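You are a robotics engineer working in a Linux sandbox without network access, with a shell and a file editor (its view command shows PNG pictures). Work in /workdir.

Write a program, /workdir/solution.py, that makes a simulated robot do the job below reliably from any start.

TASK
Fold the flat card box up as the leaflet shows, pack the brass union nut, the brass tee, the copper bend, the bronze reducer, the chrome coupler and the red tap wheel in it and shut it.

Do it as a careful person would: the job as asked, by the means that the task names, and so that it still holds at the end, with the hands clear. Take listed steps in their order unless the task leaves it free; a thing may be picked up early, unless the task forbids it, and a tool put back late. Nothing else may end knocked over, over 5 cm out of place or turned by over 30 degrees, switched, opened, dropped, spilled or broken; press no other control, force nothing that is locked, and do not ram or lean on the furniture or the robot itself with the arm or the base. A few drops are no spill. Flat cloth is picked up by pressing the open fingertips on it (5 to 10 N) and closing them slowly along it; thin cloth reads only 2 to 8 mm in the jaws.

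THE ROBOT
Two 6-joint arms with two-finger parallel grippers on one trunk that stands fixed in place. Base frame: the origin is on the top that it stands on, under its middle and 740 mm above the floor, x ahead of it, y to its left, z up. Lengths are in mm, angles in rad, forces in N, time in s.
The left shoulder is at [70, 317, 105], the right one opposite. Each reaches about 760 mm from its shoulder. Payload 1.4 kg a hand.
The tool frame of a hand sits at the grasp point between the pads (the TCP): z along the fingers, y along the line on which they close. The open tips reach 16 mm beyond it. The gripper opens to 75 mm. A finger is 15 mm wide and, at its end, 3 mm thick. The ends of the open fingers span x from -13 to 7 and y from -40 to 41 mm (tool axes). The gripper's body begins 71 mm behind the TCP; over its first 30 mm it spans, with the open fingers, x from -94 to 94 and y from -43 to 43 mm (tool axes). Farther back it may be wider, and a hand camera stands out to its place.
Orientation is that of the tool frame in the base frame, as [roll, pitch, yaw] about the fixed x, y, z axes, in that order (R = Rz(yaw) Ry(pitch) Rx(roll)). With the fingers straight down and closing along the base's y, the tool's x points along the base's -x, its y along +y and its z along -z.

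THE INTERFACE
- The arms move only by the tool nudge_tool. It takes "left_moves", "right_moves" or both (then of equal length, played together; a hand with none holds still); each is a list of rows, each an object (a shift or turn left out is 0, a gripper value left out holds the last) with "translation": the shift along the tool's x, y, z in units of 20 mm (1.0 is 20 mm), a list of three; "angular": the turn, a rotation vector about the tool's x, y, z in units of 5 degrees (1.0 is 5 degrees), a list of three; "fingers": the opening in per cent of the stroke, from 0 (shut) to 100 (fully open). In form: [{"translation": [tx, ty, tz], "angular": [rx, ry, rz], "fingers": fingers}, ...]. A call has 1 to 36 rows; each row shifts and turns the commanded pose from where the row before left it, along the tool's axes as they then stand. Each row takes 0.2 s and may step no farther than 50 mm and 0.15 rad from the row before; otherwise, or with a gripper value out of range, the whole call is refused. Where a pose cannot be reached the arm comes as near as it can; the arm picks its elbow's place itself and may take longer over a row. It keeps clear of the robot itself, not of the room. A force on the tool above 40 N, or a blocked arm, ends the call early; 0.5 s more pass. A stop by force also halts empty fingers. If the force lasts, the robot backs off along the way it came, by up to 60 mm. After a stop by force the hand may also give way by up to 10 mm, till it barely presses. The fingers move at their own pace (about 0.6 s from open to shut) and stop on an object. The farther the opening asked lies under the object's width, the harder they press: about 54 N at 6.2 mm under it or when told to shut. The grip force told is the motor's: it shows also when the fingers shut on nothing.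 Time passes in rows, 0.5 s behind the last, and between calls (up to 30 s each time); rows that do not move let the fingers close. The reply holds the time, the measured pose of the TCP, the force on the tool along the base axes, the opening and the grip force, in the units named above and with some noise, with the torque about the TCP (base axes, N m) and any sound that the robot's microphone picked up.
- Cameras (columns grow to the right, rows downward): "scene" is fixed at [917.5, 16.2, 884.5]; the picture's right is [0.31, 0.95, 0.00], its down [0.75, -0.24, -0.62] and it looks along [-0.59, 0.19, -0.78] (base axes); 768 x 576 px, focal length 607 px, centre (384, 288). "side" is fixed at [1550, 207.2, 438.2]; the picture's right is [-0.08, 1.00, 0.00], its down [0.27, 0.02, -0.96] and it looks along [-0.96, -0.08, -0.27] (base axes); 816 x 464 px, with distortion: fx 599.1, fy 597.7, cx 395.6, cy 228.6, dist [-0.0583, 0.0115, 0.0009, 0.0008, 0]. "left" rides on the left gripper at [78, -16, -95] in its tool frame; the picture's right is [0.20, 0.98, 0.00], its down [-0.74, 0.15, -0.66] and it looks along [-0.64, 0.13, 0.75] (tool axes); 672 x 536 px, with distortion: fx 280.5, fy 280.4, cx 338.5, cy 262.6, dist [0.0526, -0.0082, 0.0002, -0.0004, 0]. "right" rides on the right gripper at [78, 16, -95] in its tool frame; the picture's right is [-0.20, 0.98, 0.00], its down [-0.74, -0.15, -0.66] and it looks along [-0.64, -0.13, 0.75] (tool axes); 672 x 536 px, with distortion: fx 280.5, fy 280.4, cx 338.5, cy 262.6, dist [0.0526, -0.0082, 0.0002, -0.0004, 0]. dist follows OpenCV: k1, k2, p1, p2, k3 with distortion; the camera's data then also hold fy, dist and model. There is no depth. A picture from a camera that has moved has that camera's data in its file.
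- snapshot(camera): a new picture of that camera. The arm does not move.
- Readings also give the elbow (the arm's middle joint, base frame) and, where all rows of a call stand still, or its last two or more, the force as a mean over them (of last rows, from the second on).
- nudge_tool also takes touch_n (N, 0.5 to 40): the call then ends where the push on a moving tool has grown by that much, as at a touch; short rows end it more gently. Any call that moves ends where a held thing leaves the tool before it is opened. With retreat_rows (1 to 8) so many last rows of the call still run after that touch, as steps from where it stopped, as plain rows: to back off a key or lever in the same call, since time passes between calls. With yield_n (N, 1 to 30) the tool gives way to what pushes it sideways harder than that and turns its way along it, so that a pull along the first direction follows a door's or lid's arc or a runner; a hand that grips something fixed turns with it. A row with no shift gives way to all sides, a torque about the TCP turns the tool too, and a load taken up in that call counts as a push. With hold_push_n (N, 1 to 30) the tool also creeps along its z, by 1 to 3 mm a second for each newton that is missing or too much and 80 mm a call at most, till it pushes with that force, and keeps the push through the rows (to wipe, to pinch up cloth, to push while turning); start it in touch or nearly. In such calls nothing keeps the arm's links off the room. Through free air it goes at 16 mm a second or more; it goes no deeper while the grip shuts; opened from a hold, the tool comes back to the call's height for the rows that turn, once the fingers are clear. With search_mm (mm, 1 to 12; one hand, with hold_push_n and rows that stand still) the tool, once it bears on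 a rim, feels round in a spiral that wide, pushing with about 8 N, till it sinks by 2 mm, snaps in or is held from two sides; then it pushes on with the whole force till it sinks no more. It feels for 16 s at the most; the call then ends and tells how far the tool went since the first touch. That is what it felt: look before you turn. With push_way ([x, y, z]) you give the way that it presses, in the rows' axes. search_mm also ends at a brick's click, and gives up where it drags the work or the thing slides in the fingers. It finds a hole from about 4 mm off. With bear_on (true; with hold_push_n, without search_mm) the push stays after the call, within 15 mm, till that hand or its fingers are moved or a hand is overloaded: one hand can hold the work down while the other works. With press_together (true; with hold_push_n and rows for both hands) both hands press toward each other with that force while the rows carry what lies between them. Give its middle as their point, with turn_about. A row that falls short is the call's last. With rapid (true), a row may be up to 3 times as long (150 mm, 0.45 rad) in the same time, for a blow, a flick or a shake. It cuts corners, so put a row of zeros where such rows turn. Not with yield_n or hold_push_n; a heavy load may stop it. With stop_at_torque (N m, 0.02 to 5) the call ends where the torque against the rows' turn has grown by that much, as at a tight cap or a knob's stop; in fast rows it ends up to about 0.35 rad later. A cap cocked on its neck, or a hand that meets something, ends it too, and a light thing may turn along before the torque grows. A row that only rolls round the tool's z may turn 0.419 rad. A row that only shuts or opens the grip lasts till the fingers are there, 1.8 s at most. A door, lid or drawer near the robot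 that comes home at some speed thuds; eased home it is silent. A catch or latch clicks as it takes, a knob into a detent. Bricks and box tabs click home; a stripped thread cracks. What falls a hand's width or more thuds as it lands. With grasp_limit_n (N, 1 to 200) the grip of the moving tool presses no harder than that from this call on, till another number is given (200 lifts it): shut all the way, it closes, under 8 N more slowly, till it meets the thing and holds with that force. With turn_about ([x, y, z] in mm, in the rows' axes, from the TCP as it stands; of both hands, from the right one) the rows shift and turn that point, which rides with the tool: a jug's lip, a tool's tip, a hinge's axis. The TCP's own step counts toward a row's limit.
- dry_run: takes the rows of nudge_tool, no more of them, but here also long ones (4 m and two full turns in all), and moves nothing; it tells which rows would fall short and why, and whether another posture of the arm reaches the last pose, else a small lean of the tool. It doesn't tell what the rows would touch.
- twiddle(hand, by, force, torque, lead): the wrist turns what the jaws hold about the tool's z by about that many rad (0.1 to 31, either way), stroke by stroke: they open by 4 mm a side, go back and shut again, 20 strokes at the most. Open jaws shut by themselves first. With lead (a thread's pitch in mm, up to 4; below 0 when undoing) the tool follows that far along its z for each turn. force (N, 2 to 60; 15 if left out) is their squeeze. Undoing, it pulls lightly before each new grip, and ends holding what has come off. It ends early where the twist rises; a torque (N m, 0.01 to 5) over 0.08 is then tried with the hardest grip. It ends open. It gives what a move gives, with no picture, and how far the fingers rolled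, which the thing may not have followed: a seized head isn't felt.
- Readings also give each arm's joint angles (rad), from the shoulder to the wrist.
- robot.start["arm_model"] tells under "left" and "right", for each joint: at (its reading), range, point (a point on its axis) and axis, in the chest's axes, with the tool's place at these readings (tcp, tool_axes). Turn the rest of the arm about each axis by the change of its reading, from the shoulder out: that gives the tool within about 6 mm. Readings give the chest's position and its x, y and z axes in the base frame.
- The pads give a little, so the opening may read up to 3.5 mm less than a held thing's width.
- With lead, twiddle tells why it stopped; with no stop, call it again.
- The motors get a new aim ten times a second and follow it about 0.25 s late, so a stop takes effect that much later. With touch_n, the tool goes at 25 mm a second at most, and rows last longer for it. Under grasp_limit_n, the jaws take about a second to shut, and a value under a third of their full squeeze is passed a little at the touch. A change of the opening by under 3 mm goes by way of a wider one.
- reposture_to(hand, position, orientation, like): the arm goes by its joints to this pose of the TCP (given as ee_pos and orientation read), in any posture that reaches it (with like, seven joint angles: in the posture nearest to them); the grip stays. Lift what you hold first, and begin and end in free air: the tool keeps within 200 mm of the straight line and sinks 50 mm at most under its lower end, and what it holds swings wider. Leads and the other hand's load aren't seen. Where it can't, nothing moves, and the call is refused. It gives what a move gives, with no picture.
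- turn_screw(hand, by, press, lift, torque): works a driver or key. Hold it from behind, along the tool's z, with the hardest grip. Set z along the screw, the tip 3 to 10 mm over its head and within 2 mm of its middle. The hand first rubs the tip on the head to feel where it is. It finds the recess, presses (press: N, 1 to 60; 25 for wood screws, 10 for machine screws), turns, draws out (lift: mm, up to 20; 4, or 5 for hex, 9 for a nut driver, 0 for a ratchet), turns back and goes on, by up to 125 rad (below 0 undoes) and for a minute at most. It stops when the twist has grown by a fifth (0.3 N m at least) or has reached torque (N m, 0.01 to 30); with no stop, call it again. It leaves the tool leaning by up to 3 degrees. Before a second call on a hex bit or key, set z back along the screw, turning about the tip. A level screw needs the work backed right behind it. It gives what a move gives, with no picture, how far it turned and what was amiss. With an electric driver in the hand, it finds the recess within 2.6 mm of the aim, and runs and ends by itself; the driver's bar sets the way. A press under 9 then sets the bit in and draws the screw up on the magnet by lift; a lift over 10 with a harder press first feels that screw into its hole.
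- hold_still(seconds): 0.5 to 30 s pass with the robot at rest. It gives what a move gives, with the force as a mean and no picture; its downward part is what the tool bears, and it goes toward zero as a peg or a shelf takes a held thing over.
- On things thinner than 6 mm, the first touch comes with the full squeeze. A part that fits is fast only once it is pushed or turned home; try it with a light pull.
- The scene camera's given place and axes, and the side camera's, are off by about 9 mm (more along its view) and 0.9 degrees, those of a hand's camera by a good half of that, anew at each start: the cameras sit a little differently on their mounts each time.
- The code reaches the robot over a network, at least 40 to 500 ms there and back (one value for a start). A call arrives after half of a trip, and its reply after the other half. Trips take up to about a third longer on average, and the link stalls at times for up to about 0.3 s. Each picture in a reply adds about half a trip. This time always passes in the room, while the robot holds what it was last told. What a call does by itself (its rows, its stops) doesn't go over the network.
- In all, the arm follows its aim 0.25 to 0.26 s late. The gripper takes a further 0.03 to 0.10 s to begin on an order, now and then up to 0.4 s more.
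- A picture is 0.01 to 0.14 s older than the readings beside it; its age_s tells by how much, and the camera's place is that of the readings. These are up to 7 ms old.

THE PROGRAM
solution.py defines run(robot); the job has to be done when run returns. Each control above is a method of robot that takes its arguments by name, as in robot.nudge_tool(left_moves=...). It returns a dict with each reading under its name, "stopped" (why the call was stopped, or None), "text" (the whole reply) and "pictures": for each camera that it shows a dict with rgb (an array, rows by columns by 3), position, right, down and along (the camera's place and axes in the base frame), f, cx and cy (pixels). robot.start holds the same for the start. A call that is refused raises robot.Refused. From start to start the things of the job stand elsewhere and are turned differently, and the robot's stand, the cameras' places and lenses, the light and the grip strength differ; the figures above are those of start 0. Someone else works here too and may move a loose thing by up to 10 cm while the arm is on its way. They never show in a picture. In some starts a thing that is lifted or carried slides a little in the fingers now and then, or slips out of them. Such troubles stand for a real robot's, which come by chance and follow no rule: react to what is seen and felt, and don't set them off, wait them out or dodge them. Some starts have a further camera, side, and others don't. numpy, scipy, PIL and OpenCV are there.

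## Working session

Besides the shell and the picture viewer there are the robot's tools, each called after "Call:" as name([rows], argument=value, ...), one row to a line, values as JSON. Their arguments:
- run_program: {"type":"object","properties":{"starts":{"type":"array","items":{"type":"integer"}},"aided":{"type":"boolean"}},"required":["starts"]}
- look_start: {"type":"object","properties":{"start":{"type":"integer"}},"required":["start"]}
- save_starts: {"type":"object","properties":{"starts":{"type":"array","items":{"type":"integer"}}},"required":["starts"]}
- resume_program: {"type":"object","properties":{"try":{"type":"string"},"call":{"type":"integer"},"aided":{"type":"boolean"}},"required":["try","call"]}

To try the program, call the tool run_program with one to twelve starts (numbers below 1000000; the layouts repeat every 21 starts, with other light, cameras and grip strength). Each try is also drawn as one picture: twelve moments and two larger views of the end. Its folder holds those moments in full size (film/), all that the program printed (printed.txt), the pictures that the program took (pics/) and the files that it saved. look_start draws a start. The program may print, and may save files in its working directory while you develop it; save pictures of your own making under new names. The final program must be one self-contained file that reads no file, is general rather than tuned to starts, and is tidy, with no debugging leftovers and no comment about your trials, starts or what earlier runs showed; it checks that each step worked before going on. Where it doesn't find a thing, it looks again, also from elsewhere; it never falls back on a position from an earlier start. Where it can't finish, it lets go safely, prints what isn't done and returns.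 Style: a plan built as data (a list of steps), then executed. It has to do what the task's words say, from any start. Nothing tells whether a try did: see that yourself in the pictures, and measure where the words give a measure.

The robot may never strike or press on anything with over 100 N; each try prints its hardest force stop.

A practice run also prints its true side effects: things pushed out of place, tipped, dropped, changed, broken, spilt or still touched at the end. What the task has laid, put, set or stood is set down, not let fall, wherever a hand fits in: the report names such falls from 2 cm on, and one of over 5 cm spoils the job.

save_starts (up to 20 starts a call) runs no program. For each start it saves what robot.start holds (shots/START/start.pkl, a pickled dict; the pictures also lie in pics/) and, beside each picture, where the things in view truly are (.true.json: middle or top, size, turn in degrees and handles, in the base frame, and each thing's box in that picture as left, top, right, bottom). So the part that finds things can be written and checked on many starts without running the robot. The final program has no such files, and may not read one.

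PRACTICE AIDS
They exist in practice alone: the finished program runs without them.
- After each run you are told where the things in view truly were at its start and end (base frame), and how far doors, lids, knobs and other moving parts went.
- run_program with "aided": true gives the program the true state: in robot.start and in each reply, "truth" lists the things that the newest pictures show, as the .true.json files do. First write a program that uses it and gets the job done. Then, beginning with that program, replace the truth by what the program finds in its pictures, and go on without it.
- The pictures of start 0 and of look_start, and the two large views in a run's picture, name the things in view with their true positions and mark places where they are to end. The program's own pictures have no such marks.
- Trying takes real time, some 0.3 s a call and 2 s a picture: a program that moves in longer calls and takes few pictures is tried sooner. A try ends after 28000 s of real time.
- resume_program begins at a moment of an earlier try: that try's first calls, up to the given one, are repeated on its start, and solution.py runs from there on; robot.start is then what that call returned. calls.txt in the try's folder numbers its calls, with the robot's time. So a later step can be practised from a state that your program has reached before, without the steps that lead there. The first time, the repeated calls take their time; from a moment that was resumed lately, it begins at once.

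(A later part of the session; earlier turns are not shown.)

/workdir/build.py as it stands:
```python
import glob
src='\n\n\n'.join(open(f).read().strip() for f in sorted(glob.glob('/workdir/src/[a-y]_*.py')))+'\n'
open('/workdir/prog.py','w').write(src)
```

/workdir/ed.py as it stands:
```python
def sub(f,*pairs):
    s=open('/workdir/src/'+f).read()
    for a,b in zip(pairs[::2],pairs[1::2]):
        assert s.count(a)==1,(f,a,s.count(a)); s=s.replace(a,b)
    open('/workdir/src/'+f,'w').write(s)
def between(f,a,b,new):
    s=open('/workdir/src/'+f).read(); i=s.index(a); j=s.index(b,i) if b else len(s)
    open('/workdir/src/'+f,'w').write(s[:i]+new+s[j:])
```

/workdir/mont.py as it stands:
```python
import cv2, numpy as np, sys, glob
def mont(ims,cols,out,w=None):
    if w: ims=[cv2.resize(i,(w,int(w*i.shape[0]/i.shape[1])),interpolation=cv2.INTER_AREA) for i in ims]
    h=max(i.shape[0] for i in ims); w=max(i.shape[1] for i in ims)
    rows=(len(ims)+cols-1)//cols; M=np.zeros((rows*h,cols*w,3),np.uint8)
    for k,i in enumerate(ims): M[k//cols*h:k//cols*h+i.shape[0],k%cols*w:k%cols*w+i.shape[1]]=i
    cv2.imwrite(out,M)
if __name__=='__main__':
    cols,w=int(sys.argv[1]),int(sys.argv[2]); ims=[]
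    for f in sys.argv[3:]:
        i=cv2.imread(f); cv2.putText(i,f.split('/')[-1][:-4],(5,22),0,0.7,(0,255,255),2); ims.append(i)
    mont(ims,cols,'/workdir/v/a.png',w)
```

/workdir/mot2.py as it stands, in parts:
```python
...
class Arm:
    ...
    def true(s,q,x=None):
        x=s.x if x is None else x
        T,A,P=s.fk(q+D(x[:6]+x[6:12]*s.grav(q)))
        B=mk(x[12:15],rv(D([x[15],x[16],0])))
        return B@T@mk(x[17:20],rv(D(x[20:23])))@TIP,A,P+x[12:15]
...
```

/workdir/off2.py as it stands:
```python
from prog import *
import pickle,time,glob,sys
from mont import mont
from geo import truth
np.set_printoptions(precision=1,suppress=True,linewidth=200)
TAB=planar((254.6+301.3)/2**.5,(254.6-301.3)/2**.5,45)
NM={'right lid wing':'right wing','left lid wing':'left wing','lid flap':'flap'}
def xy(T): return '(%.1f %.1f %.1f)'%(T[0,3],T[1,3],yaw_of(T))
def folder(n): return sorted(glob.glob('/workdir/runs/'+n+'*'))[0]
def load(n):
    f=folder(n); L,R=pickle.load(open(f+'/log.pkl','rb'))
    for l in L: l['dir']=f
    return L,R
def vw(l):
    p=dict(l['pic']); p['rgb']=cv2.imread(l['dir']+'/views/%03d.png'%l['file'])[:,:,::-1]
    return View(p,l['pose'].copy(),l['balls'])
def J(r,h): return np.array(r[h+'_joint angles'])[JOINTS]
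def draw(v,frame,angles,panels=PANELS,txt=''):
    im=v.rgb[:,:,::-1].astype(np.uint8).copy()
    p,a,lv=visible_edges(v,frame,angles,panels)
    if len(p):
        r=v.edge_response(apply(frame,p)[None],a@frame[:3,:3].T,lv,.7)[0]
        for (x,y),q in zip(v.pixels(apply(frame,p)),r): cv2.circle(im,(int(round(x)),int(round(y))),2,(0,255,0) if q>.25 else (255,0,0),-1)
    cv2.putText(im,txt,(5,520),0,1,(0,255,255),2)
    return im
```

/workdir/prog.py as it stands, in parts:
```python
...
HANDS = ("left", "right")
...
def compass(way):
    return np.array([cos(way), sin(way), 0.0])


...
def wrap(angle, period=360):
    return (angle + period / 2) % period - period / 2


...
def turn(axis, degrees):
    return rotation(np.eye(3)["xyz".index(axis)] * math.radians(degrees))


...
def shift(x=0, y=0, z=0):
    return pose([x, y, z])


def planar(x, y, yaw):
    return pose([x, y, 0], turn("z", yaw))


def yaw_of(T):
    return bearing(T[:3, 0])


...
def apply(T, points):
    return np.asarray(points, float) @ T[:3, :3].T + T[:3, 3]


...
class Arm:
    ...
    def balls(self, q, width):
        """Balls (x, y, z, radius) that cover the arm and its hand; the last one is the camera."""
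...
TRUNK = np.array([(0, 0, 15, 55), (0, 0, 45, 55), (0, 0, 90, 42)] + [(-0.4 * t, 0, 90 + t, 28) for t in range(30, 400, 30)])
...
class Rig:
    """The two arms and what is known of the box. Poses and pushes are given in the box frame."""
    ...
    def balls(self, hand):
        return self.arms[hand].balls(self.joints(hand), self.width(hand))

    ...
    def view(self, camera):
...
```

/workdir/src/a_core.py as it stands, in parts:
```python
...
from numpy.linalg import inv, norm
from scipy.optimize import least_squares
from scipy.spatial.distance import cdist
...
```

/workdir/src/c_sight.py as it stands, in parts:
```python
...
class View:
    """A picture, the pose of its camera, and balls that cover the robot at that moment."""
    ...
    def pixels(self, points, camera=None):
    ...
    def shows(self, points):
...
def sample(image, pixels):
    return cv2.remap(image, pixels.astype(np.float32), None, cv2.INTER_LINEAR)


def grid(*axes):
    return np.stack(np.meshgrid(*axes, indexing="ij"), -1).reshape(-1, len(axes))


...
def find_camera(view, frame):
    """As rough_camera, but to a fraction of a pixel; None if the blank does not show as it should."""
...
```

View /workdir/v/a.png

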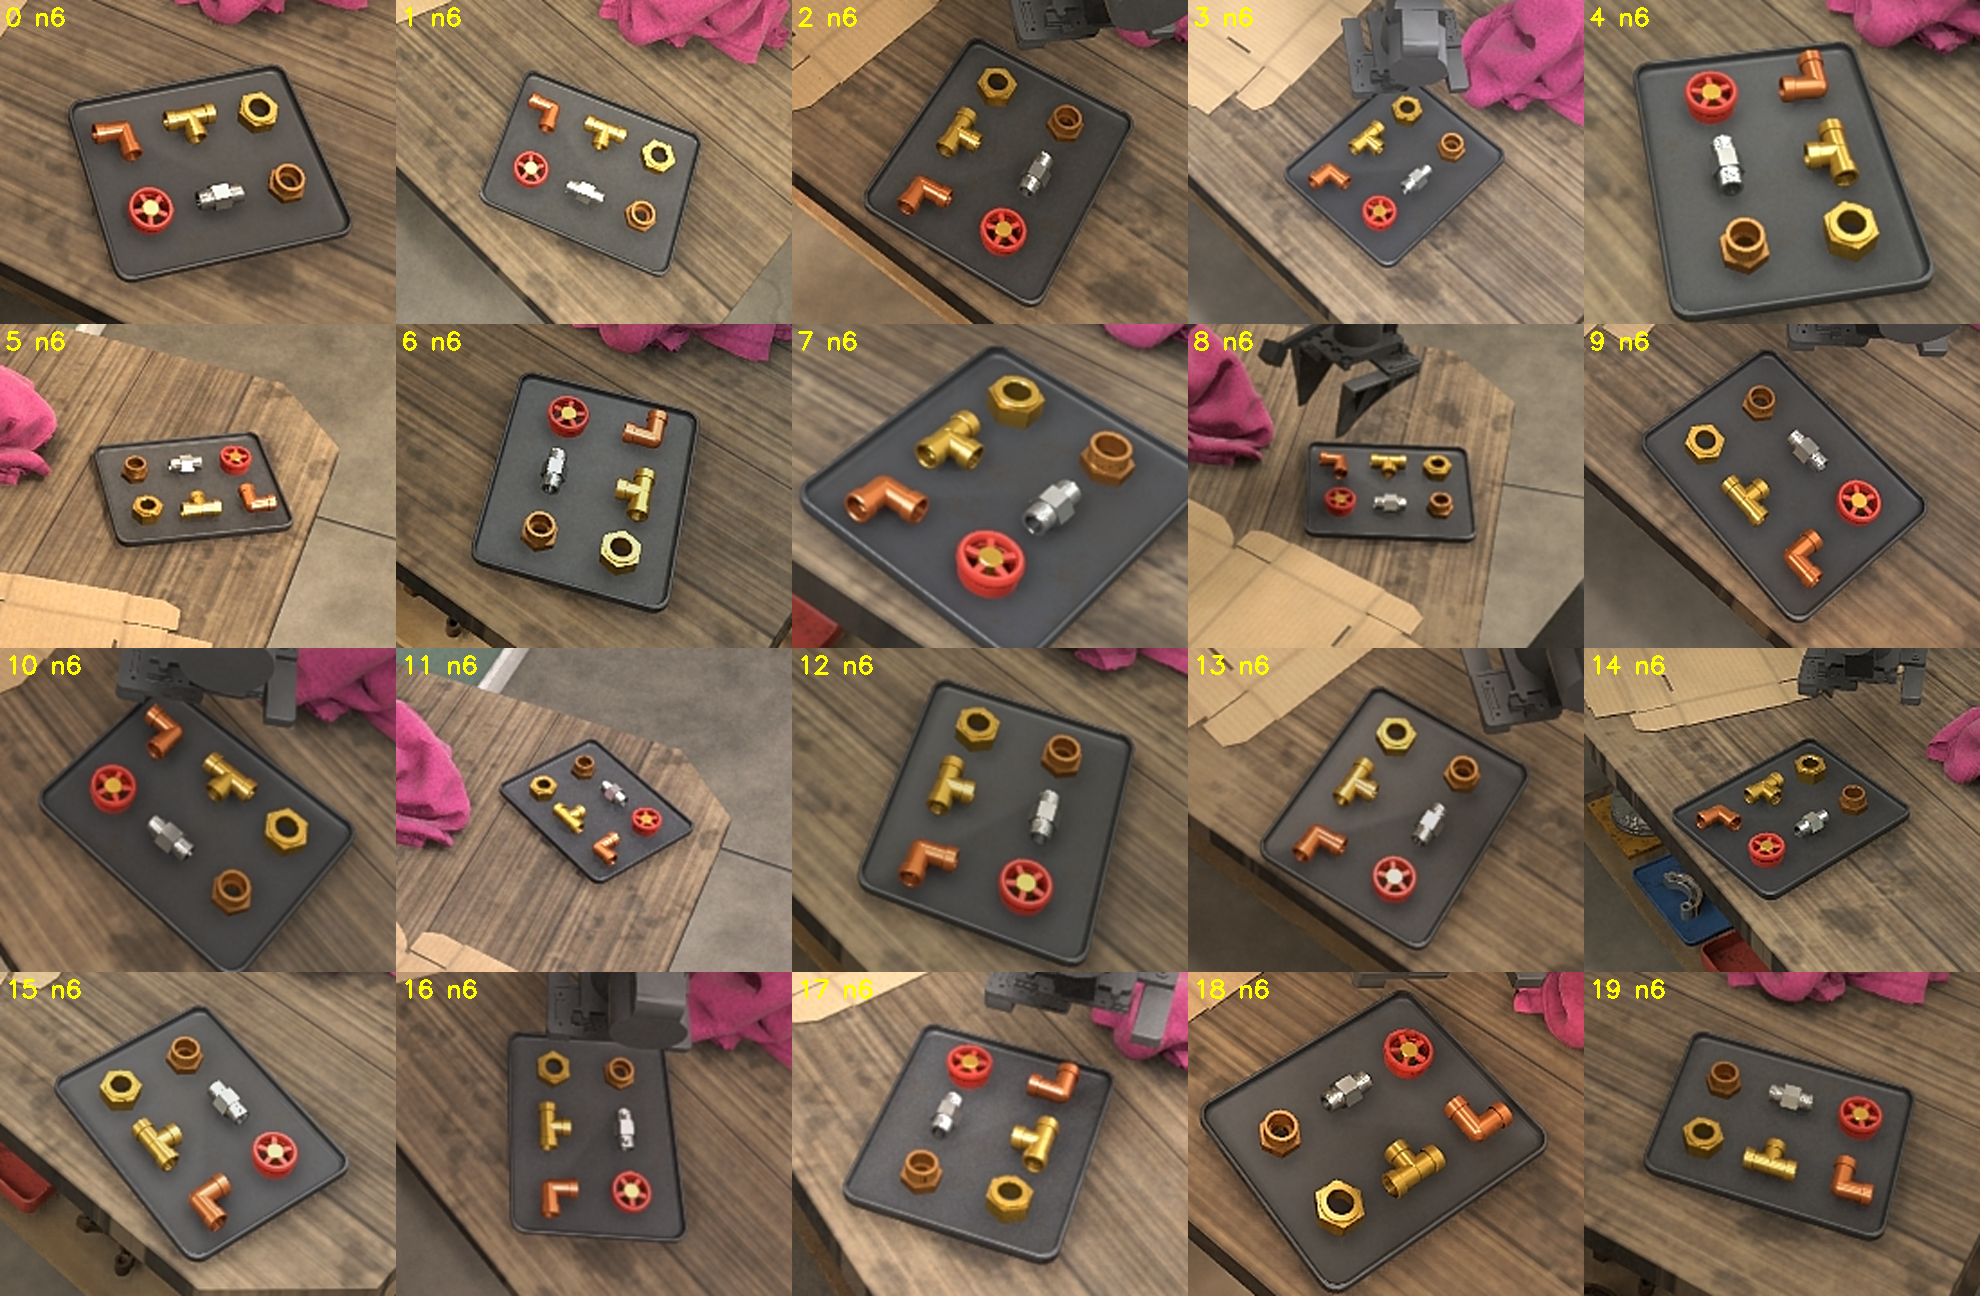

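```bash
cd /workdir && cat > f1.py <<'E'
from off2 import *
import json
NAMES=['brass union nut','brass tee','copper bend','bronze reducer','chrome coupler','red tap wheel']
def start_view(s):
    st=pickle.load(open(f'shots/{s}/start.pkl','rb')); T={t['name']:t for t in json.load(open(f'shots/{s}/pics/000_scene.true.json'))['things']}
    rig=Rig(type('S',(),dict(start=st))); p=st['pictures']['scene']
    v=View(p,rig.scene,np.vstack([TRUNK]+[rig.balls(h) for h in HANDS])); b=T['flat card box']; B=planar(*b['centre'][:2],b['yaw'])
    c=find_camera(v,B)
    if c is not None: v.pose=B@c
    return v,B,T,c is not None
def chroma(rgb):
    l=np.log(rgb+8); return np.stack([l[...,0]-l[...,1],l[...,1]-l[...,2],l[...,:2].mean(-1)],-1)
if __name__=='__main__':
    D={}
    for s in range(20):
        v,B,T,ok=start_view(s); D[s]=(v,B,T,ok)
    pickle.dump(D,open('v/sv.pkl','wb'))
E
python3 f1.py; cat > f2.py <<'E'
from f1 import *
np.set_printoptions(precision=2)
D=pickle.load(open('v/sv.pkl','rb')); acc={}
for s,(v,B,T,ok) in D.items():
    C=chroma(cv2.GaussianBlur(v.rgb,(0,0),.7))
    def at(p): p=p[v.shows(p)]; return sample(C,v.pixels(p)[None])[0]
    card=np.median(at(apply(B,grid(np.arange(-80,81,10),np.arange(-50,230,10),[3]))),0)
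    for n in NAMES:
        t=T[n]; P=planar(*t['centre'][:2],t['yaw'])
        pts={'brass tee':grid(np.arange(-18,19,2),[-9,-6,-3],[14]),'copper bend':np.vstack([grid(np.arange(-10,15,2),[-11,-8],[14]),grid([-11,-8],np.arange(-10,15,2),[14])]),'chrome coupler':grid(np.arange(-15,16,2),[-4,0,4],[14])}.get(n,np.array([13*compass(a)+[0,0,16] for a in range(0,360,10)]))
        acc.setdefault(n,[]).append(at(apply(P,pts))-card)
    c=np.mean([T[n]['centre'] for n in NAMES],0); P=planar(*c[:2],T['brass tee']['yaw'])
    acc.setdefault('tray',[]).append(at(apply(P,grid(np.arange(-80,81,8),[0,70,-70],[4])))-card)
    acc.setdefault('wood',[]).append(at(apply(TAB,grid(np.arange(-150,400,20),[10,20],[0])))-card)
    print(s,ok,card,*[np.median(acc[n][-1],0) for n in NAMES+['tray','wood']])
for n,a in acc.items(): a=np.vstack(a); print(n,*np.percentile(a,[10,50,90],0))
E
python3 f2.py
```

```text
0 True [0.21 0.33 5.28] [ 0.05  0.49 -0.29] [-0.03  0.26 -0.06] [ 0.23  0.13 -0.13] [ 0.19  0.26 -0.53] [-0.17 -0.26 -0.23] [ 0.64 -0.13 -0.45] [-0.14 -0.26 -0.65] [-0.01 -0.07 -0.38]
1 True [0.18 0.33 5.37] [-0.16  0.12  0.14] [-0.13  0.04  0.14] [ 0.22  0.13 -0.04] [ 0.06  0.1  -0.26] [-0.17 -0.3   0.07] [ 0.64 -0.12 -0.64] [-0.14 -0.26 -0.58] [-0.02 -0.07 -0.36]
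2 True [0.24 0.38 5.1 ] [ 0.1   0.53 -0.37] [0.03 0.5  0.03] [ 0.35  0.22 -0.06] [ 0.19  0.3  -0.58] [-0.19 -0.28 -0.2 ] [ 0.79 -0.18 -0.42] [-0.18 -0.31 -0.76] [-0.   -0.09 -0.37]
3 True [0.15 0.24 5.35] [ 0.09  0.52 -0.25] [-0.02  0.43  0.07] [ 0.27  0.21 -0.03] [ 0.22  0.33 -0.5 ] [-0.15 -0.22 -0.02] [ 0.74 -0.09 -0.43] [-0.15 -0.26 -0.74] [-0.02 -0.06 -0.25]
4 True [0.15 0.29 5.32] [ 0.01  0.43 -0.01] [0.   0.41 0.09] [ 0.23  0.18 -0.04] [ 0.25  0.47 -0.61] [-0.15 -0.25  0.14] [ 0.72 -0.12 -0.51] [-0.15 -0.26 -0.62] [-0.02 -0.06 -0.35]
5 True [0.23 0.36 5.38] [ 0.06  0.44 -0.35] [-0.21 -0.1   0.16] [-0.03 -0.04 -0.01] [ 0.21  0.28 -0.71] [-0.21 -0.31  0.04] [ 0.67 -0.13 -0.46] [-0.14 -0.25 -0.63] [-0.02 -0.07 -0.3 ]
6 True [0.2  0.38 5.08] [-0.13  0.04  0.14] [-0.12  0.13  0.24] [ 0.06 -0.05  0.15] [ 0.18  0.24 -0.51] [-0.21 -0.36  0.2 ] [ 0.57 -0.23 -0.32] [-0.21 -0.35 -0.43] [-0.01 -0.08 -0.32]
7 True [0.15 0.25 5.26] [ 0.12  0.67 -0.33] [0.05 0.54 0.05] [ 0.29  0.21 -0.01] [ 0.25  0.4  -0.5 ] [-0.15 -0.21  0.02] [ 0.74 -0.09 -0.27] [-0.15 -0.26 -0.72] [-0.02 -0.07 -0.22]
8 True [0.19 0.32 5.21] [ 0.07  0.43 -0.4 ] [ 0.06  0.5  -0.11] [ 0.35  0.19 -0.34] [ 0.21  0.26 -0.63] [-0.14 -0.21 -0.3 ] [ 0.75 -0.07 -0.64] [-0.14 -0.27 -0.61] [-0.02 -0.09 -0.24]
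9 True [0.19 0.29 5.17] [0.04 0.4  0.13] [0.02 0.47 0.14] [ 0.33  0.25 -0.01] [ 0.17  0.15 -0.62] [-0.15 -0.23 -0.14] [ 0.95 -0.07 -0.67] [-0.15 -0.27 -0.69] [-0.01 -0.08 -0.35]
10 True [0.22 0.34 5.09] [0.03 0.5  0.01] [-0.02  0.3   0.13] [ 0.32  0.19 -0.09] [ 0.18  0.28 -0.5 ] [-0.17 -0.28 -0.19] [ 0.76 -0.17 -0.5 ] [-0.19 -0.31 -0.77] [-0.01 -0.09 -0.33]
11 True [0.19 0.24 5.36] [ 0.05  0.43 -0.49] [-0.1   0.37  0.1 ] [ 0.2  0.2 -0.1] [ 0.22  0.27 -0.72] [-0.13 -0.23 -0.27] [ 0.66 -0.1  -0.47] [-0.16 -0.26 -0.66] [-0.01 -0.06 -0.29]
12 True [0.16 0.29 5.2 ] [ 0.06  0.51 -0.1 ] [0.03 0.49 0.05] [ 0.27  0.21 -0.06] [ 0.25  0.4  -0.56] [-0.15 -0.23  0.03] [ 0.69 -0.1  -0.6 ] [-0.15 -0.25 -0.72] [-0.01 -0.05 -0.38]
13 True [0.2  0.31 5.23] [-0.07  0.28  0.03] [-0.05  0.22  0.1 ] [ 0.18  0.08 -0.03] [ 0.21  0.32 -0.48] [-0.17 -0.28 -0.04] [ 0.54 -0.13 -0.5 ] [-0.13 -0.25 -0.63] [-0.01 -0.06 -0.41]
14 True [0.17 0.32 5.18] [ 0.11  0.53 -0.59] [ 0.06  0.5  -0.05] [ 0.34  0.22 -0.12] [ 0.22  0.35 -0.76] [-0.17 -0.23 -0.28] [ 0.77 -0.11 -0.38] [-0.15 -0.27 -0.87] [-0.02 -0.08 -0.35]
15 True [0.15 0.27 5.31] [ 0.    0.41 -0.02] [-0.01  0.36  0.07] [ 0.22  0.15 -0.06] [ 0.28  0.46 -0.65] [-0.16 -0.25  0.11] [ 0.55 -0.12 -0.57] [-0.14 -0.26 -0.61] [-0.01 -0.06 -0.33]Traceback (most recent call last):
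  File "/workdir/f2.py", line 11, in <module>
    acc.setdefault(n,[]).append(at(apply(P,pts))-card)
                                ~~^^^^^^^^^^^^^^
  File "/workdir/f2.py", line 6, in at
    def at(p): p=p[v.shows(p)]; return sample(C,v.pixels(p)[None])[0]
                                       ~~~~~~^^^^^^^^^^^^^^^^^^^^^
  File "/workdir/prog.py", line 448, in sample
    return cv2.remap(image, pixels.astype(np.float32), None, cv2.INTER_LINEAR)
           ~~~~~~~~~^^^^^^^^^^^^^^^^^^^^^^^^^^^^^^^^^^^^^^^^^^^^^^^^^^^^^^^^^^
cv2.error: OpenCV(4.12.0) /io/opencv/modules/imgproc/src/imgwarp.cpp:1703: error: (-215:Assertion failed) !_map1.empty() in function 'remap'
```

```bash
cd /workdir && python3 mont.py 4 500 $(for k in 307 312 319 330 336 342 354 365 369 372; do echo runs/041*/pics/${k}_left.png; done) runs/041*/pics/377_scene.png runs/041*/pics/370_right.png
```

```text
(no output)
```

View /workdir/v/a.png

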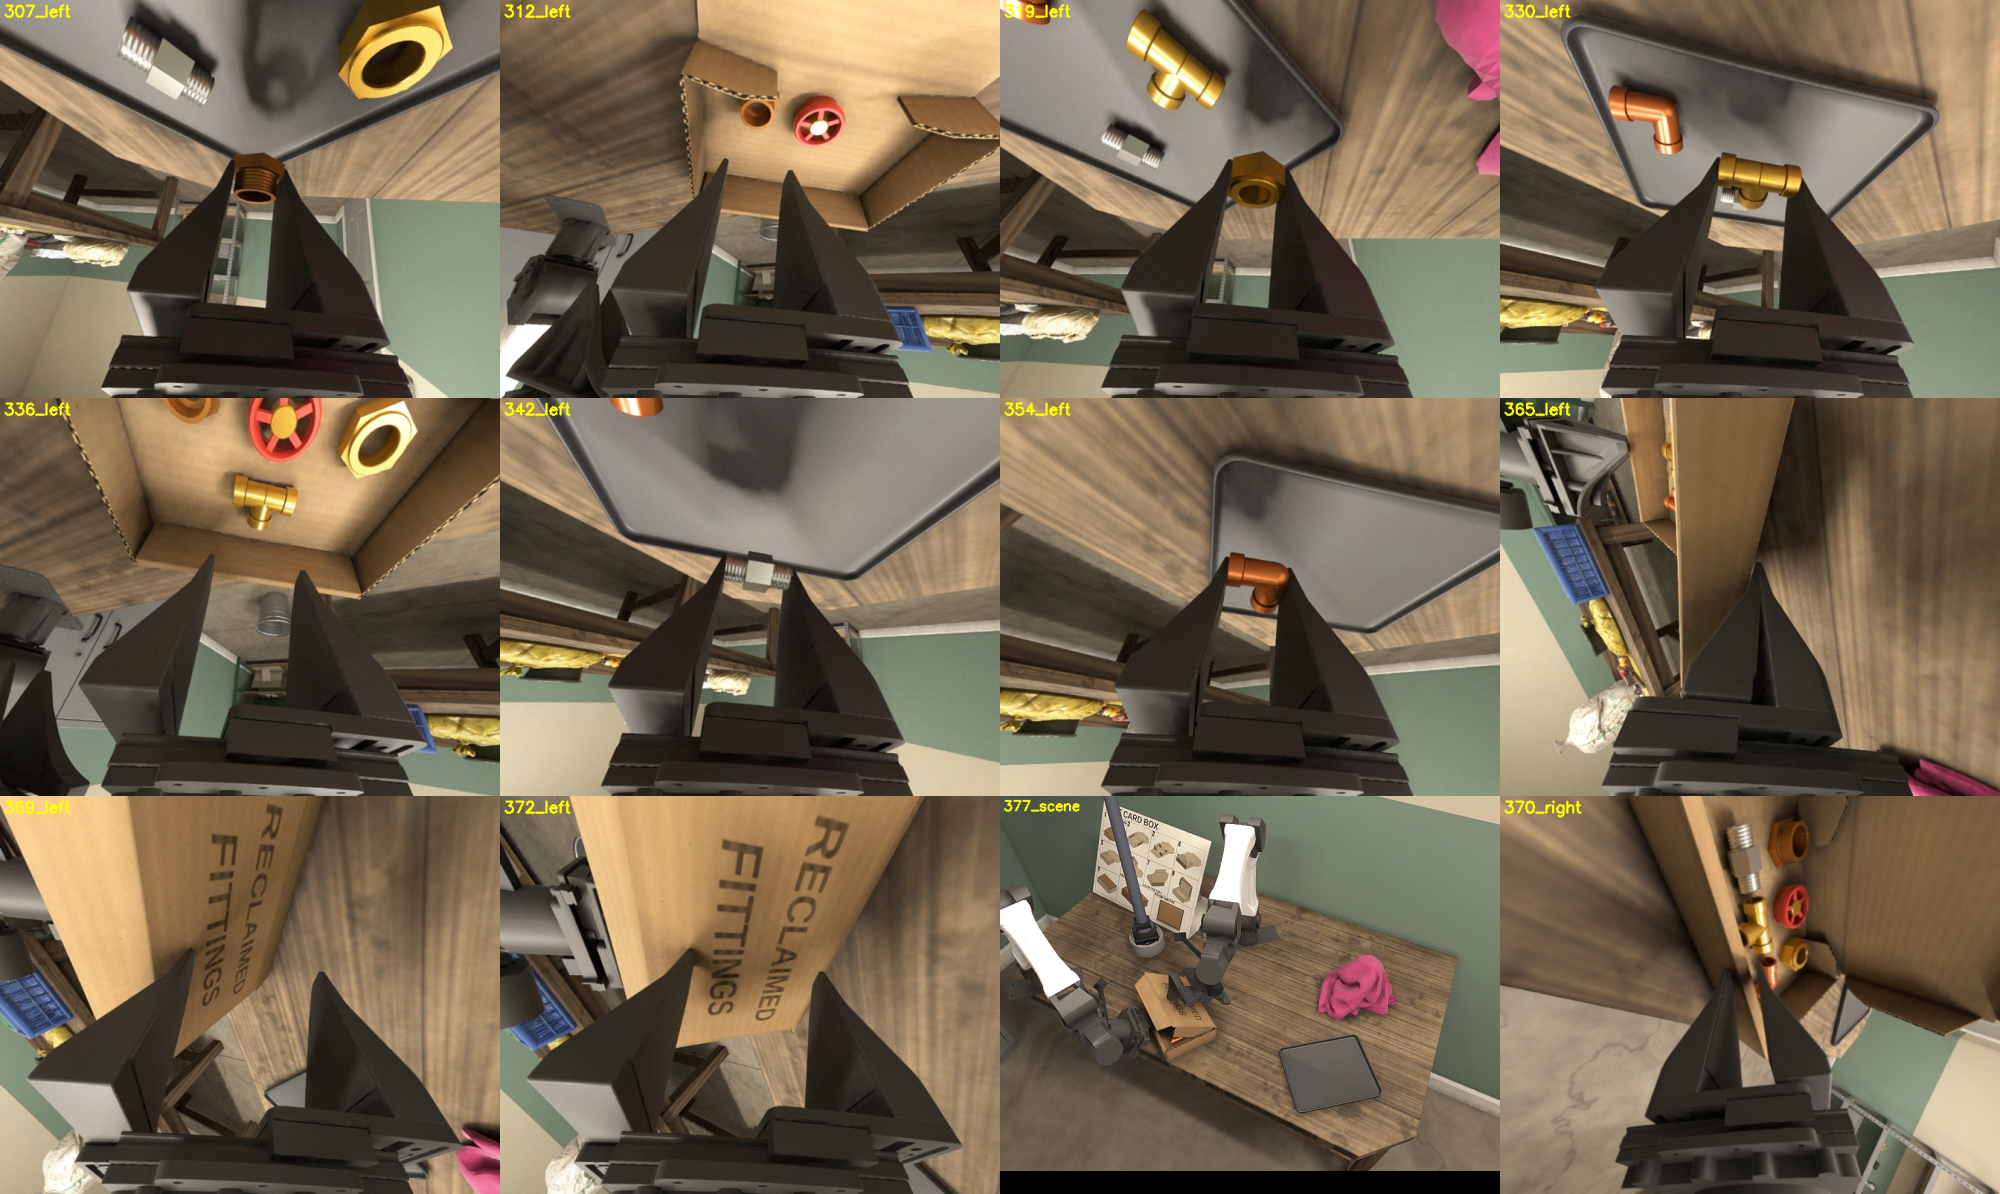

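```bash
cd /workdir && cat > src/d_fittings.py <<'E'
# ---------------------------------------------------------------- seeing the fittings

# A fitting from above: its strokes and their half width; and ways to grasp it, as (direction, width, x, y).
Fitting = namedtuple("Fitting", "material strokes radius grasps")


def ring(material, radius, wall):
    points = [radius * compass(way)[:2] for way in range(0, 361, 20)]
    grasps = [(way, 2 * (radius + wall) - 2, 0, 0) for way in range(0, 180, 15)]
    return Fitting(material, list(zip(points, points[1:])), wall, grasps)


FITTINGS = {
    "brass union nut": ring("brass", 12.5, 5),
    "brass tee": Fitting("brass", [((-15, -6), (15, -6)), ((0, -6), (0, 9))], 8.5, [(90, 31, 0, 0), (0, 44, 0, -3)]),
    "copper bend": Fitting("copper", [((-9, -9), (11, -9)), ((-9, -9), (-9, 11))], 8.5, [(0, 36, 0, -5), (90, 36, -5, 0)]),
    "bronze reducer": ring("copper", 11, 5),
    "chrome coupler": Fitting("chrome", [((-12, 0), (12, 0))], 8.5, [(90, 22, 0, 0), (0, 38, 0, 0)]),
    "red tap wheel": ring("red", 14, 5.5),
}
PIXEL = 1.5             # of a top view
MID_HEIGHT = 13


def stencils(fitting):
    """For each yaw, a kernel that gives the mean over the fitting less the mean around it."""
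    spots = grid(*[np.arange(-22, 23) * PIXEL] * 2)
    strokes = np.vstack([np.linspace(a, b, 15) for a, b in fitting.strokes])
    kernels = {}
    for yaw in range(0, 360, 10) if len(fitting.strokes) < 3 else [0]:
        beyond = cdist(spots, strokes @ turn("z", yaw)[:2, :2].T).min(1).reshape(45, 45) - fitting.radius
        on, around = beyond < 0, (beyond > 2) & (beyond < 9)
        kernels[yaw] = np.float32(on / on.sum() - around / around.sum())
    return kernels


STENCILS = {name: stencils(fitting) for name, fitting in FITTINGS.items()}


def materials(rgb):
    """How much each pixel of a top view looks like each material, from 0 to 1."""
    def ramp(value, low, high):
        return np.clip((value - low) / (high - low), 0, 1)

    def background(image):
        return cv2.medianBlur(np.uint8(image * 255), 51) / np.float32(255)

    red, green, blue = np.log(rgb + 8).transpose(2, 0, 1)
    a, b, light = red - green, green - blue, ramp(green, 2, 5.6)
    warm, grey, scarlet = ramp(a + b, 0.1, 0.9), ramp(abs(a + b), 0.4, 0.15), ramp(a - b, 0.15, 0.45)
    return {"brass": (ramp(b - a, 0.1, 0.4) + warm * ramp(a - b, 0, -0.2)) / 2,
            "copper": (ramp(a, 0.2, 0.4) + warm * ramp(b - a, 0.6, 0.35)) * (1 - scarlet) / 2,
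            "red": scarlet * ramp(b, -0.2, -0.05),
            "chrome": grey * ramp(light - background(light) + 0.12 * (1 - background(grey)), 0, 0.07)}


def find_fittings(view, frame, half, shown):
    """The pose and the score of each fitting that lies within half (x, y) of a level frame's origin."""
    xs, ys = (np.arange(-h - 30, h + 30, PIXEL) for h in half)
    spots = apply(frame, grid(xs, ys, [MID_HEIGHT]))
    seen = (view.shows(spots) & shown(spots)).reshape(len(xs), -1)
    maps = materials(sample(view.rgb, view.pixels(spots).reshape(*seen.shape, 2)))
    scores = {name: np.array([cv2.filter2D(maps[fitting.material] * seen, -1, k) for k in STENCILS[name].values()])
              for name, fitting in FITTINGS.items()}
    found = {}
    while scores:
        name = max(scores, key=lambda n: scores[n].max())
        score = scores.pop(name)
        k, i, j = np.unravel_index(score.argmax(), score.shape)
        found[name] = frame @ planar(xs[i], ys[j], list(STENCILS[name])[k]), score.max()
        for other in scores.values():
            other[:, np.hypot(xs[:, None] - xs[i], ys - ys[j]) < 24] = 0
    return found
E
python3 build.py; cat > f3.py <<'E'
from f1 import *
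np.set_printoptions(precision=1)
D=pickle.load(open('v/sv.pkl','rb'))
for s,(v,B,T,ok) in D.items():
    t0=time.time(); F=find_fittings(v,TAB@shift(180,200),(350,170),lambda p:True); o=''
    for n in NAMES:
        P,q=F[n]; t=T[n]; e=inv(planar(*t['centre'][:2],t['yaw']))@P
        o+=' | %5.1f %5.1f %4s %.2f'%(e[0,3],e[1,3],'%d'%wrap(yaw_of(e),180 if 'chrome' in n else 360) if len(STENCILS[n])>1 else '',q)
    print('%2d'%s,o,'%.1fs'%(time.time()-t0))
E
python3 f3.py
```

```text
 0  |  -2.2  -1.9      0.81 |  -1.6  -2.3    1 0.80 |  -1.8  -0.5    1 0.82 |   0.2  -0.6      0.68 |  -5.2  -4.7    1 0.70 |  -2.6  -3.8      0.87 1.0s
 1  |  -0.0   1.1      0.71 |   0.4   0.7   -2 0.71 |   0.9   1.5   -2 0.77 |   2.2   2.8      0.62 |   0.9  -1.6   -2 0.71 |   0.9  -0.9      0.85 0.8s
 2  |  -3.1   0.1      0.82 |  -1.5   1.0    3 0.85 |  -0.2   1.4    3 0.84 |   1.7   0.1      0.69 |  -5.8   0.5    3 0.77 |  -2.9  -0.2      0.88 0.8s
 3  |   2.9   0.8      0.35 |  -0.9  -0.7   -1 0.83 |  -0.4  -1.3   -1 0.87 |   0.6  -0.2      0.69 |  -2.5  -2.3   -1 0.82 |  -3.9  -3.0      0.74 1.0s
 4  |   0.5   0.9      0.79 |   0.9   0.5    1 0.77 |   0.1   1.9    1 0.73 |  -1.5   1.2      0.65 |   7.1  -1.0    1 0.79 |   4.5  -0.5      0.74 0.8s
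 5  |  55.1  -3.9      0.34 | -63.8   1.5   69 0.70 |   0.1  12.1   -1 0.58 |  -3.5  -5.5      0.64 |  83.6 -37.2  -81 0.63 |   2.7   8.4      0.65 0.8s
 6  |  -0.8  -0.9      0.63 |   1.5  -0.4   -2 0.69 |   1.1  -0.1    9 0.58 |  -1.1  -1.4      0.62 | -86.0  39.3   27 0.71 |   4.1  -1.2      0.81 1.0s
 7  |   1.2   0.4      0.69 |  -1.0  -0.3   -4 0.75 |  -1.4   0.8   -4 0.76 |   3.1   0.3      0.66 |  -8.7  -2.1    5 0.92 |  -7.9  -2.4      0.74 0.8s
 8  |   2.7  -0.0      0.62 |   3.0   1.4   -1 0.74 |   3.1   3.8   -1 0.74 |   1.9   3.6      0.62 |   1.9  -7.8   -1 0.69 |   0.9  -8.5      0.61 1.0s
 9  |  -1.4  -2.1      0.87 |  -0.0  -1.8    0 0.89 |  -1.0  -1.9    0 0.89 |   1.1  -3.5      0.77 |  -2.4  -0.9    0 0.81 |  -1.1  -0.6      0.86 0.8s
10  |   1.2  -2.2      0.88 |   0.5  -1.5    0 0.90 |   0.2   7.0    0 0.65 |  -0.8  -0.7      0.80 |   2.4  -3.6    0 0.87 |   3.0  -4.5      0.78 1.0s
11  |  -2.7  -1.4      0.74 |  -4.1  -0.1   -1 0.76 | -137.9  66.6  170 0.68 | 132.4 -80.0      0.54 |  -9.4   4.7   -1 0.78 |  -9.4   6.9      0.61 0.8s
12  |   0.4  -0.4      0.79 |   2.1  -1.2   -5 0.77 |   1.1  -1.9    5 0.85 |   4.5  -1.4      0.67 |  -5.1  -1.7    4 0.83 |  -1.0  -2.7      0.81 0.9s
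13  |  -0.5  -0.4      0.78 |   1.1   0.3   -4 0.70 |   1.5  -0.1    5 0.82 |   3.0  -0.2      0.68 |  -3.1  -1.8   -4 0.80 |  -0.8  -1.7      0.83 1.0s
14  |   2.3   5.9      0.64 |  -6.7  -3.7 -138 0.71 |  -1.6  -3.0   32 0.69 |   2.3   4.9      0.62 |  -8.8  -3.7    1 0.80 |  -7.3  -4.1      0.69 0.8s
15  |  -1.3  -0.3      0.80 |  -0.5  -1.0    3 0.77 |   0.5  -0.1    3 0.75 |   1.5  -1.5      0.68 |  -4.0   1.7   -7 0.86 |  -0.5  -0.6      0.77 1.0s
16  |  -2.3   2.9      0.91 |  -2.8   3.0    1 0.86 |  -0.7   3.3    1 0.83 | 120.3 -43.9      0.14 |  -4.1   4.3    1 0.86 |  -2.5   3.3      0.86 0.8s
17  |  68.6  -2.3      0.48 | -59.7   1.2    9 0.75 |   0.0  -1.3    9 0.60 |  -1.1  -2.9      0.71 |   9.9  -0.3    0 0.84 |   9.2   1.5      0.69 1.0s
18  |   3.4   0.5      0.83 |   3.0   1.6    5 0.87 |   2.5   1.9    5 0.76 |   2.1  -1.8      0.69 |  80.1  31.2  -25 0.66 |   3.7   2.8      0.82 0.9s
19  |  -1.3  -0.7      0.77 |  -0.8  -1.6   -2 0.77 |  -1.8  -1.1   -2 0.76 |   0.4  -6.7      0.67 |  -1.7   2.2   -2 0.75 |  -0.3   1.9      0.72 1.0s
```

```bash
cd /workdir && cat > f4.py <<'E'
from f1 import *
D=pickle.load(open('v/sv.pkl','rb')); ims=[]
for s in map(int,sys.argv[1:]):
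    v,B,T,ok=D[s]; c=np.mean([T[n]['centre'] for n in NAMES],0); xs=np.arange(-150,150,PIXEL)
    sp=grid(xs+c[0],xs+c[1],[13]); rgb=sample(v.rgb,v.pixels(sp).reshape(200,200,2)); M=materials(rgb)
    ims+=[cv2.putText(rgb[...,::-1].astype(np.uint8).copy(),str(s),(3,20),0,.7,(0,255,255),2)]+[cv2.cvtColor(np.uint8(M[k]*255),cv2.COLOR_GRAY2BGR) for k in('brass','copper','chrome')]
mont(ims,8,'v/a.png',240)
E
python3 f4.py 5 6 11 14 17 18 8 1
```

```text
(no output)
```

View /workdir/v/a.png

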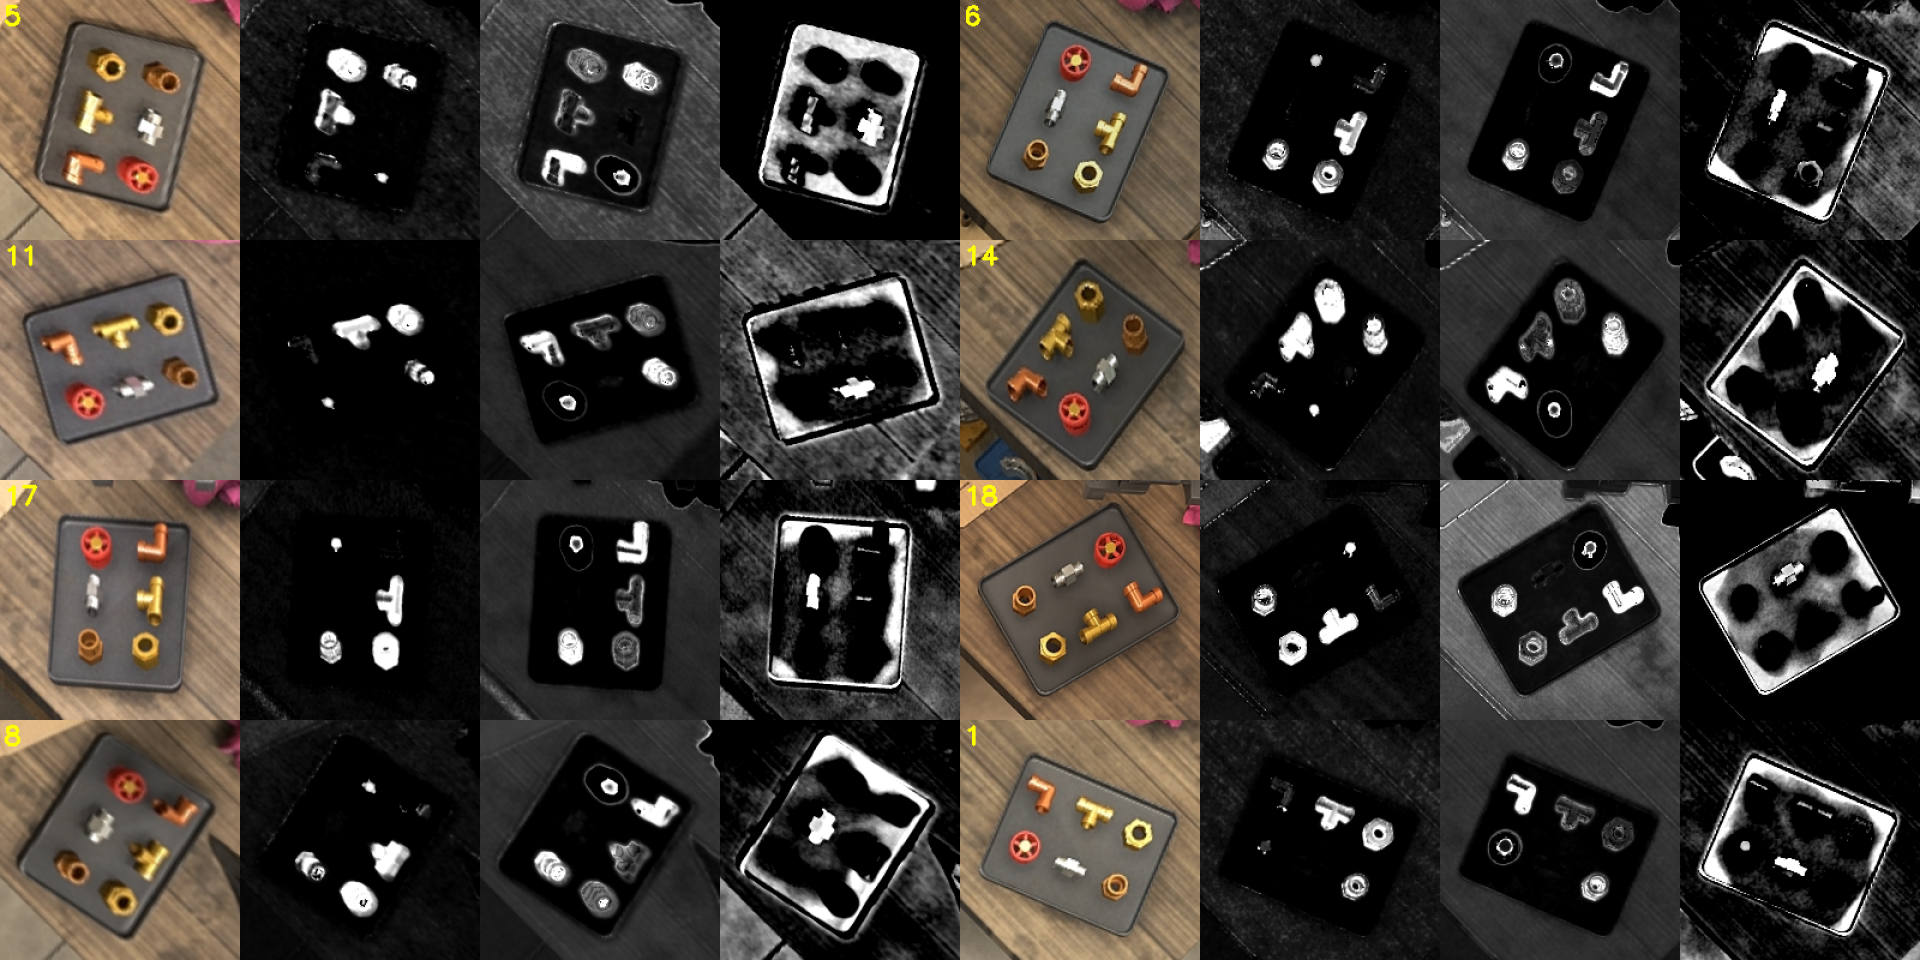

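```bash
cd /workdir && cat > /tmp/e.py <<'E'
from ed import *
between('d_fittings.py','def materials',None,'''def looks_like(rgb, hue):
    """How much each pixel of a top view looks like a metal or paint of that hue, from 0 to 1; chrome has none."""
    def ramp(value, low, high):
        return np.clip((value - low) / (high - low), 0, 1)

    def spots(image):
        return cv2.morphologyEx(image, cv2.MORPH_TOPHAT, cv2.getStructuringElement(cv2.MORPH_ELLIPSE, (21, 21)))

    red, green, blue = np.log(rgb + 8).transpose(2, 0, 1)
    warmth = red - blue
    if hue is not None:
        return ramp(warmth, 0.1, 0.9) * np.exp(-(((red - green) / np.maximum(warmth, 0.1) - hue) / (0.07 + 0.17 * hue)) ** 2)
    grey = ramp(warmth - np.clip(np.percentile(warmth, 5), 0, 0.15), 0.3, 0.12)
    not_wood = cv2.medianBlur(np.maximum(grey, ramp(warmth, 0.6, 0.8)), 5)
    return grey * np.maximum(ramp(spots(cv2.blur(green, (3, 3))), 0.08, 0.35), spots(not_wood))


def find_fittings(view, frame, half, shown):
    """The pose and the score of each fitting, searched for within half (x, y) of a level frame's origin."""
    xs, ys = (np.arange(-h - 30, h + 30, PIXEL) for h in half)
    points = apply(frame, grid(xs, ys, [MID_HEIGHT]))
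    seen = (view.shows(points) & shown(points)).reshape(len(xs), -1)
    rgb = sample(view.rgb, view.pixels(points).reshape(*seen.shape, 2))
    scores = []
    for name, fitting in FITTINGS.items():
        likeness = np.float32(looks_like(rgb, fitting.hue) * seen)
        scores.append(np.array([cv2.filter2D(likeness, -1, kernel) for kernel in STENCILS[name].values()]))
    best = np.array([score.max(0) for score in scores])
    left, places = best.max(0), []
    for _ in range(len(FITTINGS) + 3):
        i, j = np.unravel_index(left.argmax(), left.shape)
        distance = np.hypot(xs[:, None] - xs[i], ys - ys[j])
        places.append(distance < 12)
        left[distance < 28] = 0
    _, chosen = linear_sum_assignment([[-max(b[place].max(), 0) ** 2 for place in places] for b in best])
    found = {}
    for name, score, place in zip(FITTINGS, scores, chosen):
        k, i, j = np.unravel_index((score * places[place]).argmax(), score.shape)
        found[name] = frame @ planar(xs[i], ys[j], list(STENCILS[name])[k]), score[k, i, j]
    return found
''')
sub('d_fittings.py','"material strokes','"hue strokes','ring(material,','ring(hue,','Fitting(material,','Fitting(hue,','ring("brass"','ring(0.2','Fitting("brass"','Fitting(0.18','Fitting("copper"','Fitting(0.48','ring("copper"','ring(0.38','Fitting("chrome"','Fitting(None','ring("red"','ring(0.82',
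'# A fitting from above: its strokes and their half width; and','# A fitting: the share of red in its warmth; from above, its strokes and their half width;\n# and')
sub('a_core.py','import least_squares','import least_squares, linear_sum_assignment')
E
python3 /tmp/e.py; python3 build.py; python3 f3.py
```

```text
 0  |  -3.2  -3.1      0.70 | -82.7  -2.3   71 0.15 |  -1.8  -0.5    1 0.80 |  -0.7  -1.8      0.73 |  -4.2  -3.6    1 0.75 |  -3.7  -2.8      0.77 1.1s
 1  | 543.4 -415.9      0.04 |   0.4   0.7   -2 0.46 |   0.9   1.5   -2 0.73 |   2.2   2.8      0.68 |   0.4  -3.0   -2 0.76 |   0.9  -0.9      0.72 0.8s
 2  |  -3.1   0.1      0.66 |  -3.0   1.1    3 0.63 |  -0.2   1.4    3 0.81 |   0.2   0.2      0.73 |  -5.8   0.5    3 0.88 |  -2.9  -0.2      0.82 0.8s
 3  | -24.5  64.3      0.01 |  -2.4  -0.7   -1 0.69 |  -0.4  -1.3   -1 0.86 |   0.6  -0.2      0.73 |  -2.5  -2.3   -1 0.85 |  -2.4  -1.5      0.77 1.0s
 4  |  -0.2   2.1      0.64 |   0.9   0.5    1 0.61 |   0.1   1.9    1 0.73 |  -1.5   1.2      0.71 |   7.1  -1.0    1 0.87 |   4.5  -0.5      0.69 0.8s
 5  | 142.4  71.4      0.01 |  -4.9  -2.4 -131 0.30 | -71.2 -30.8 -111 0.11 |  -2.2  -6.3      0.60 |   1.5   6.8    9 0.73 |   2.7   8.4      0.53 1.0s
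 6  | -19.3  69.7      0.03 | -83.7   4.9  118 0.16 |   1.1  -0.1   -1 0.59 |  -1.1  -1.4      0.71 |   6.6   0.3   -2 0.78 |   2.7  -0.7      0.70 0.8s
 7  |   1.2   0.4      0.66 |  -4.0  -0.6   -4 0.70 |  -1.4   0.8   -4 0.80 |   3.1   0.3      0.69 |  -8.7  -2.1    5 0.88 |  -5.1  -0.6      0.72 0.9s
 8  | -15.8   6.7      0.08 |   3.6  -3.3   -1 0.54 |   4.0   0.6   -1 0.69 |   1.9   3.6      0.62 |   1.6  -9.3   -1 0.77 |  37.0 -90.3      0.01 0.8s
 9  |  -1.4  -2.1      0.69 |  -1.5  -2.1    0 0.67 |  -1.0  -1.9    0 0.87 |   1.1  -3.5      0.79 |  -0.9  -0.7    0 0.81 |  -0.8  -2.1      0.81 0.8s
10  |   1.2  -2.2      0.80 |   0.5  -1.5    0 0.63 |  -0.0   5.6    0 0.56 |  -0.8  -0.7      0.84 |   2.4  -3.6    0 0.86 |   1.7  -2.8      0.76 1.0s
11  | -21.7  67.0      0.02 | -86.1   2.5   49 0.12 |  -2.1  -0.5    0 0.67 |  -3.9  -1.2      0.58 |  -1.2 -109.1   -1 0.75 |  -6.5   1.7      0.59 0.8s
12  |   0.4  -0.4      0.79 |   0.2  -1.9    5 0.69 |   1.1  -1.9    5 0.86 |   4.5  -1.4      0.71 |  -5.1  -1.7    4 0.85 |   1.0  -2.0      0.75 1.0s
13  |  -0.5  -0.4      0.62 | -83.0   1.7   66 0.15 |   0.1   0.0   -4 0.78 |   1.5  -0.1      0.74 |  -3.1  -1.8   -4 0.87 |   0.8  -0.3      0.70 0.8s
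14  |   0.6   4.6      0.61 |  -1.6   0.1    1 0.63 |  -1.6  -3.0   32 0.68 |   2.3   4.9      0.66 | -230.3 -458.8   -8 0.78 |  -7.3  -4.1      0.62 0.8s
15  |  -1.3  -0.3      0.72 |  -0.8   0.4    3 0.68 |   0.5  -0.1    3 0.76 |   1.5  -1.5      0.73 |  -4.0   1.7   -7 0.86 |  -0.5  -0.6      0.68 1.0s
16  |  -2.3   2.9      0.53 |  -1.7   4.0    1 0.48 |  -0.7   3.3    1 0.72 | 278.3  31.7      0.05 |  -4.1   4.3    1 0.87 |  -2.5   3.3      0.73 0.8s
17  |   3.7  -1.5      0.70 |   4.2  -0.7   -1 0.50 |   3.1   0.0   -1 0.60 |   1.0  -2.7      0.72 |   9.9  -0.3    0 0.85 |   8.2   0.4      0.64 0.9s
18  |   3.4   0.5      0.55 |   3.0   1.6    5 0.61 |   2.5   1.9    5 0.73 |   2.1  -1.8      0.73 |  79.7  32.7  -34 0.47 |   3.7   2.8      0.75 0.8s
19  |  -1.6  -2.1      0.74 |  -0.8  -1.6   -2 0.67 |  -1.8  -1.1   -2 0.80 |  -0.8  -4.9      0.71 |  -2.0   0.7   -2 0.81 |   2.1  27.5      0.11 1.0s
```

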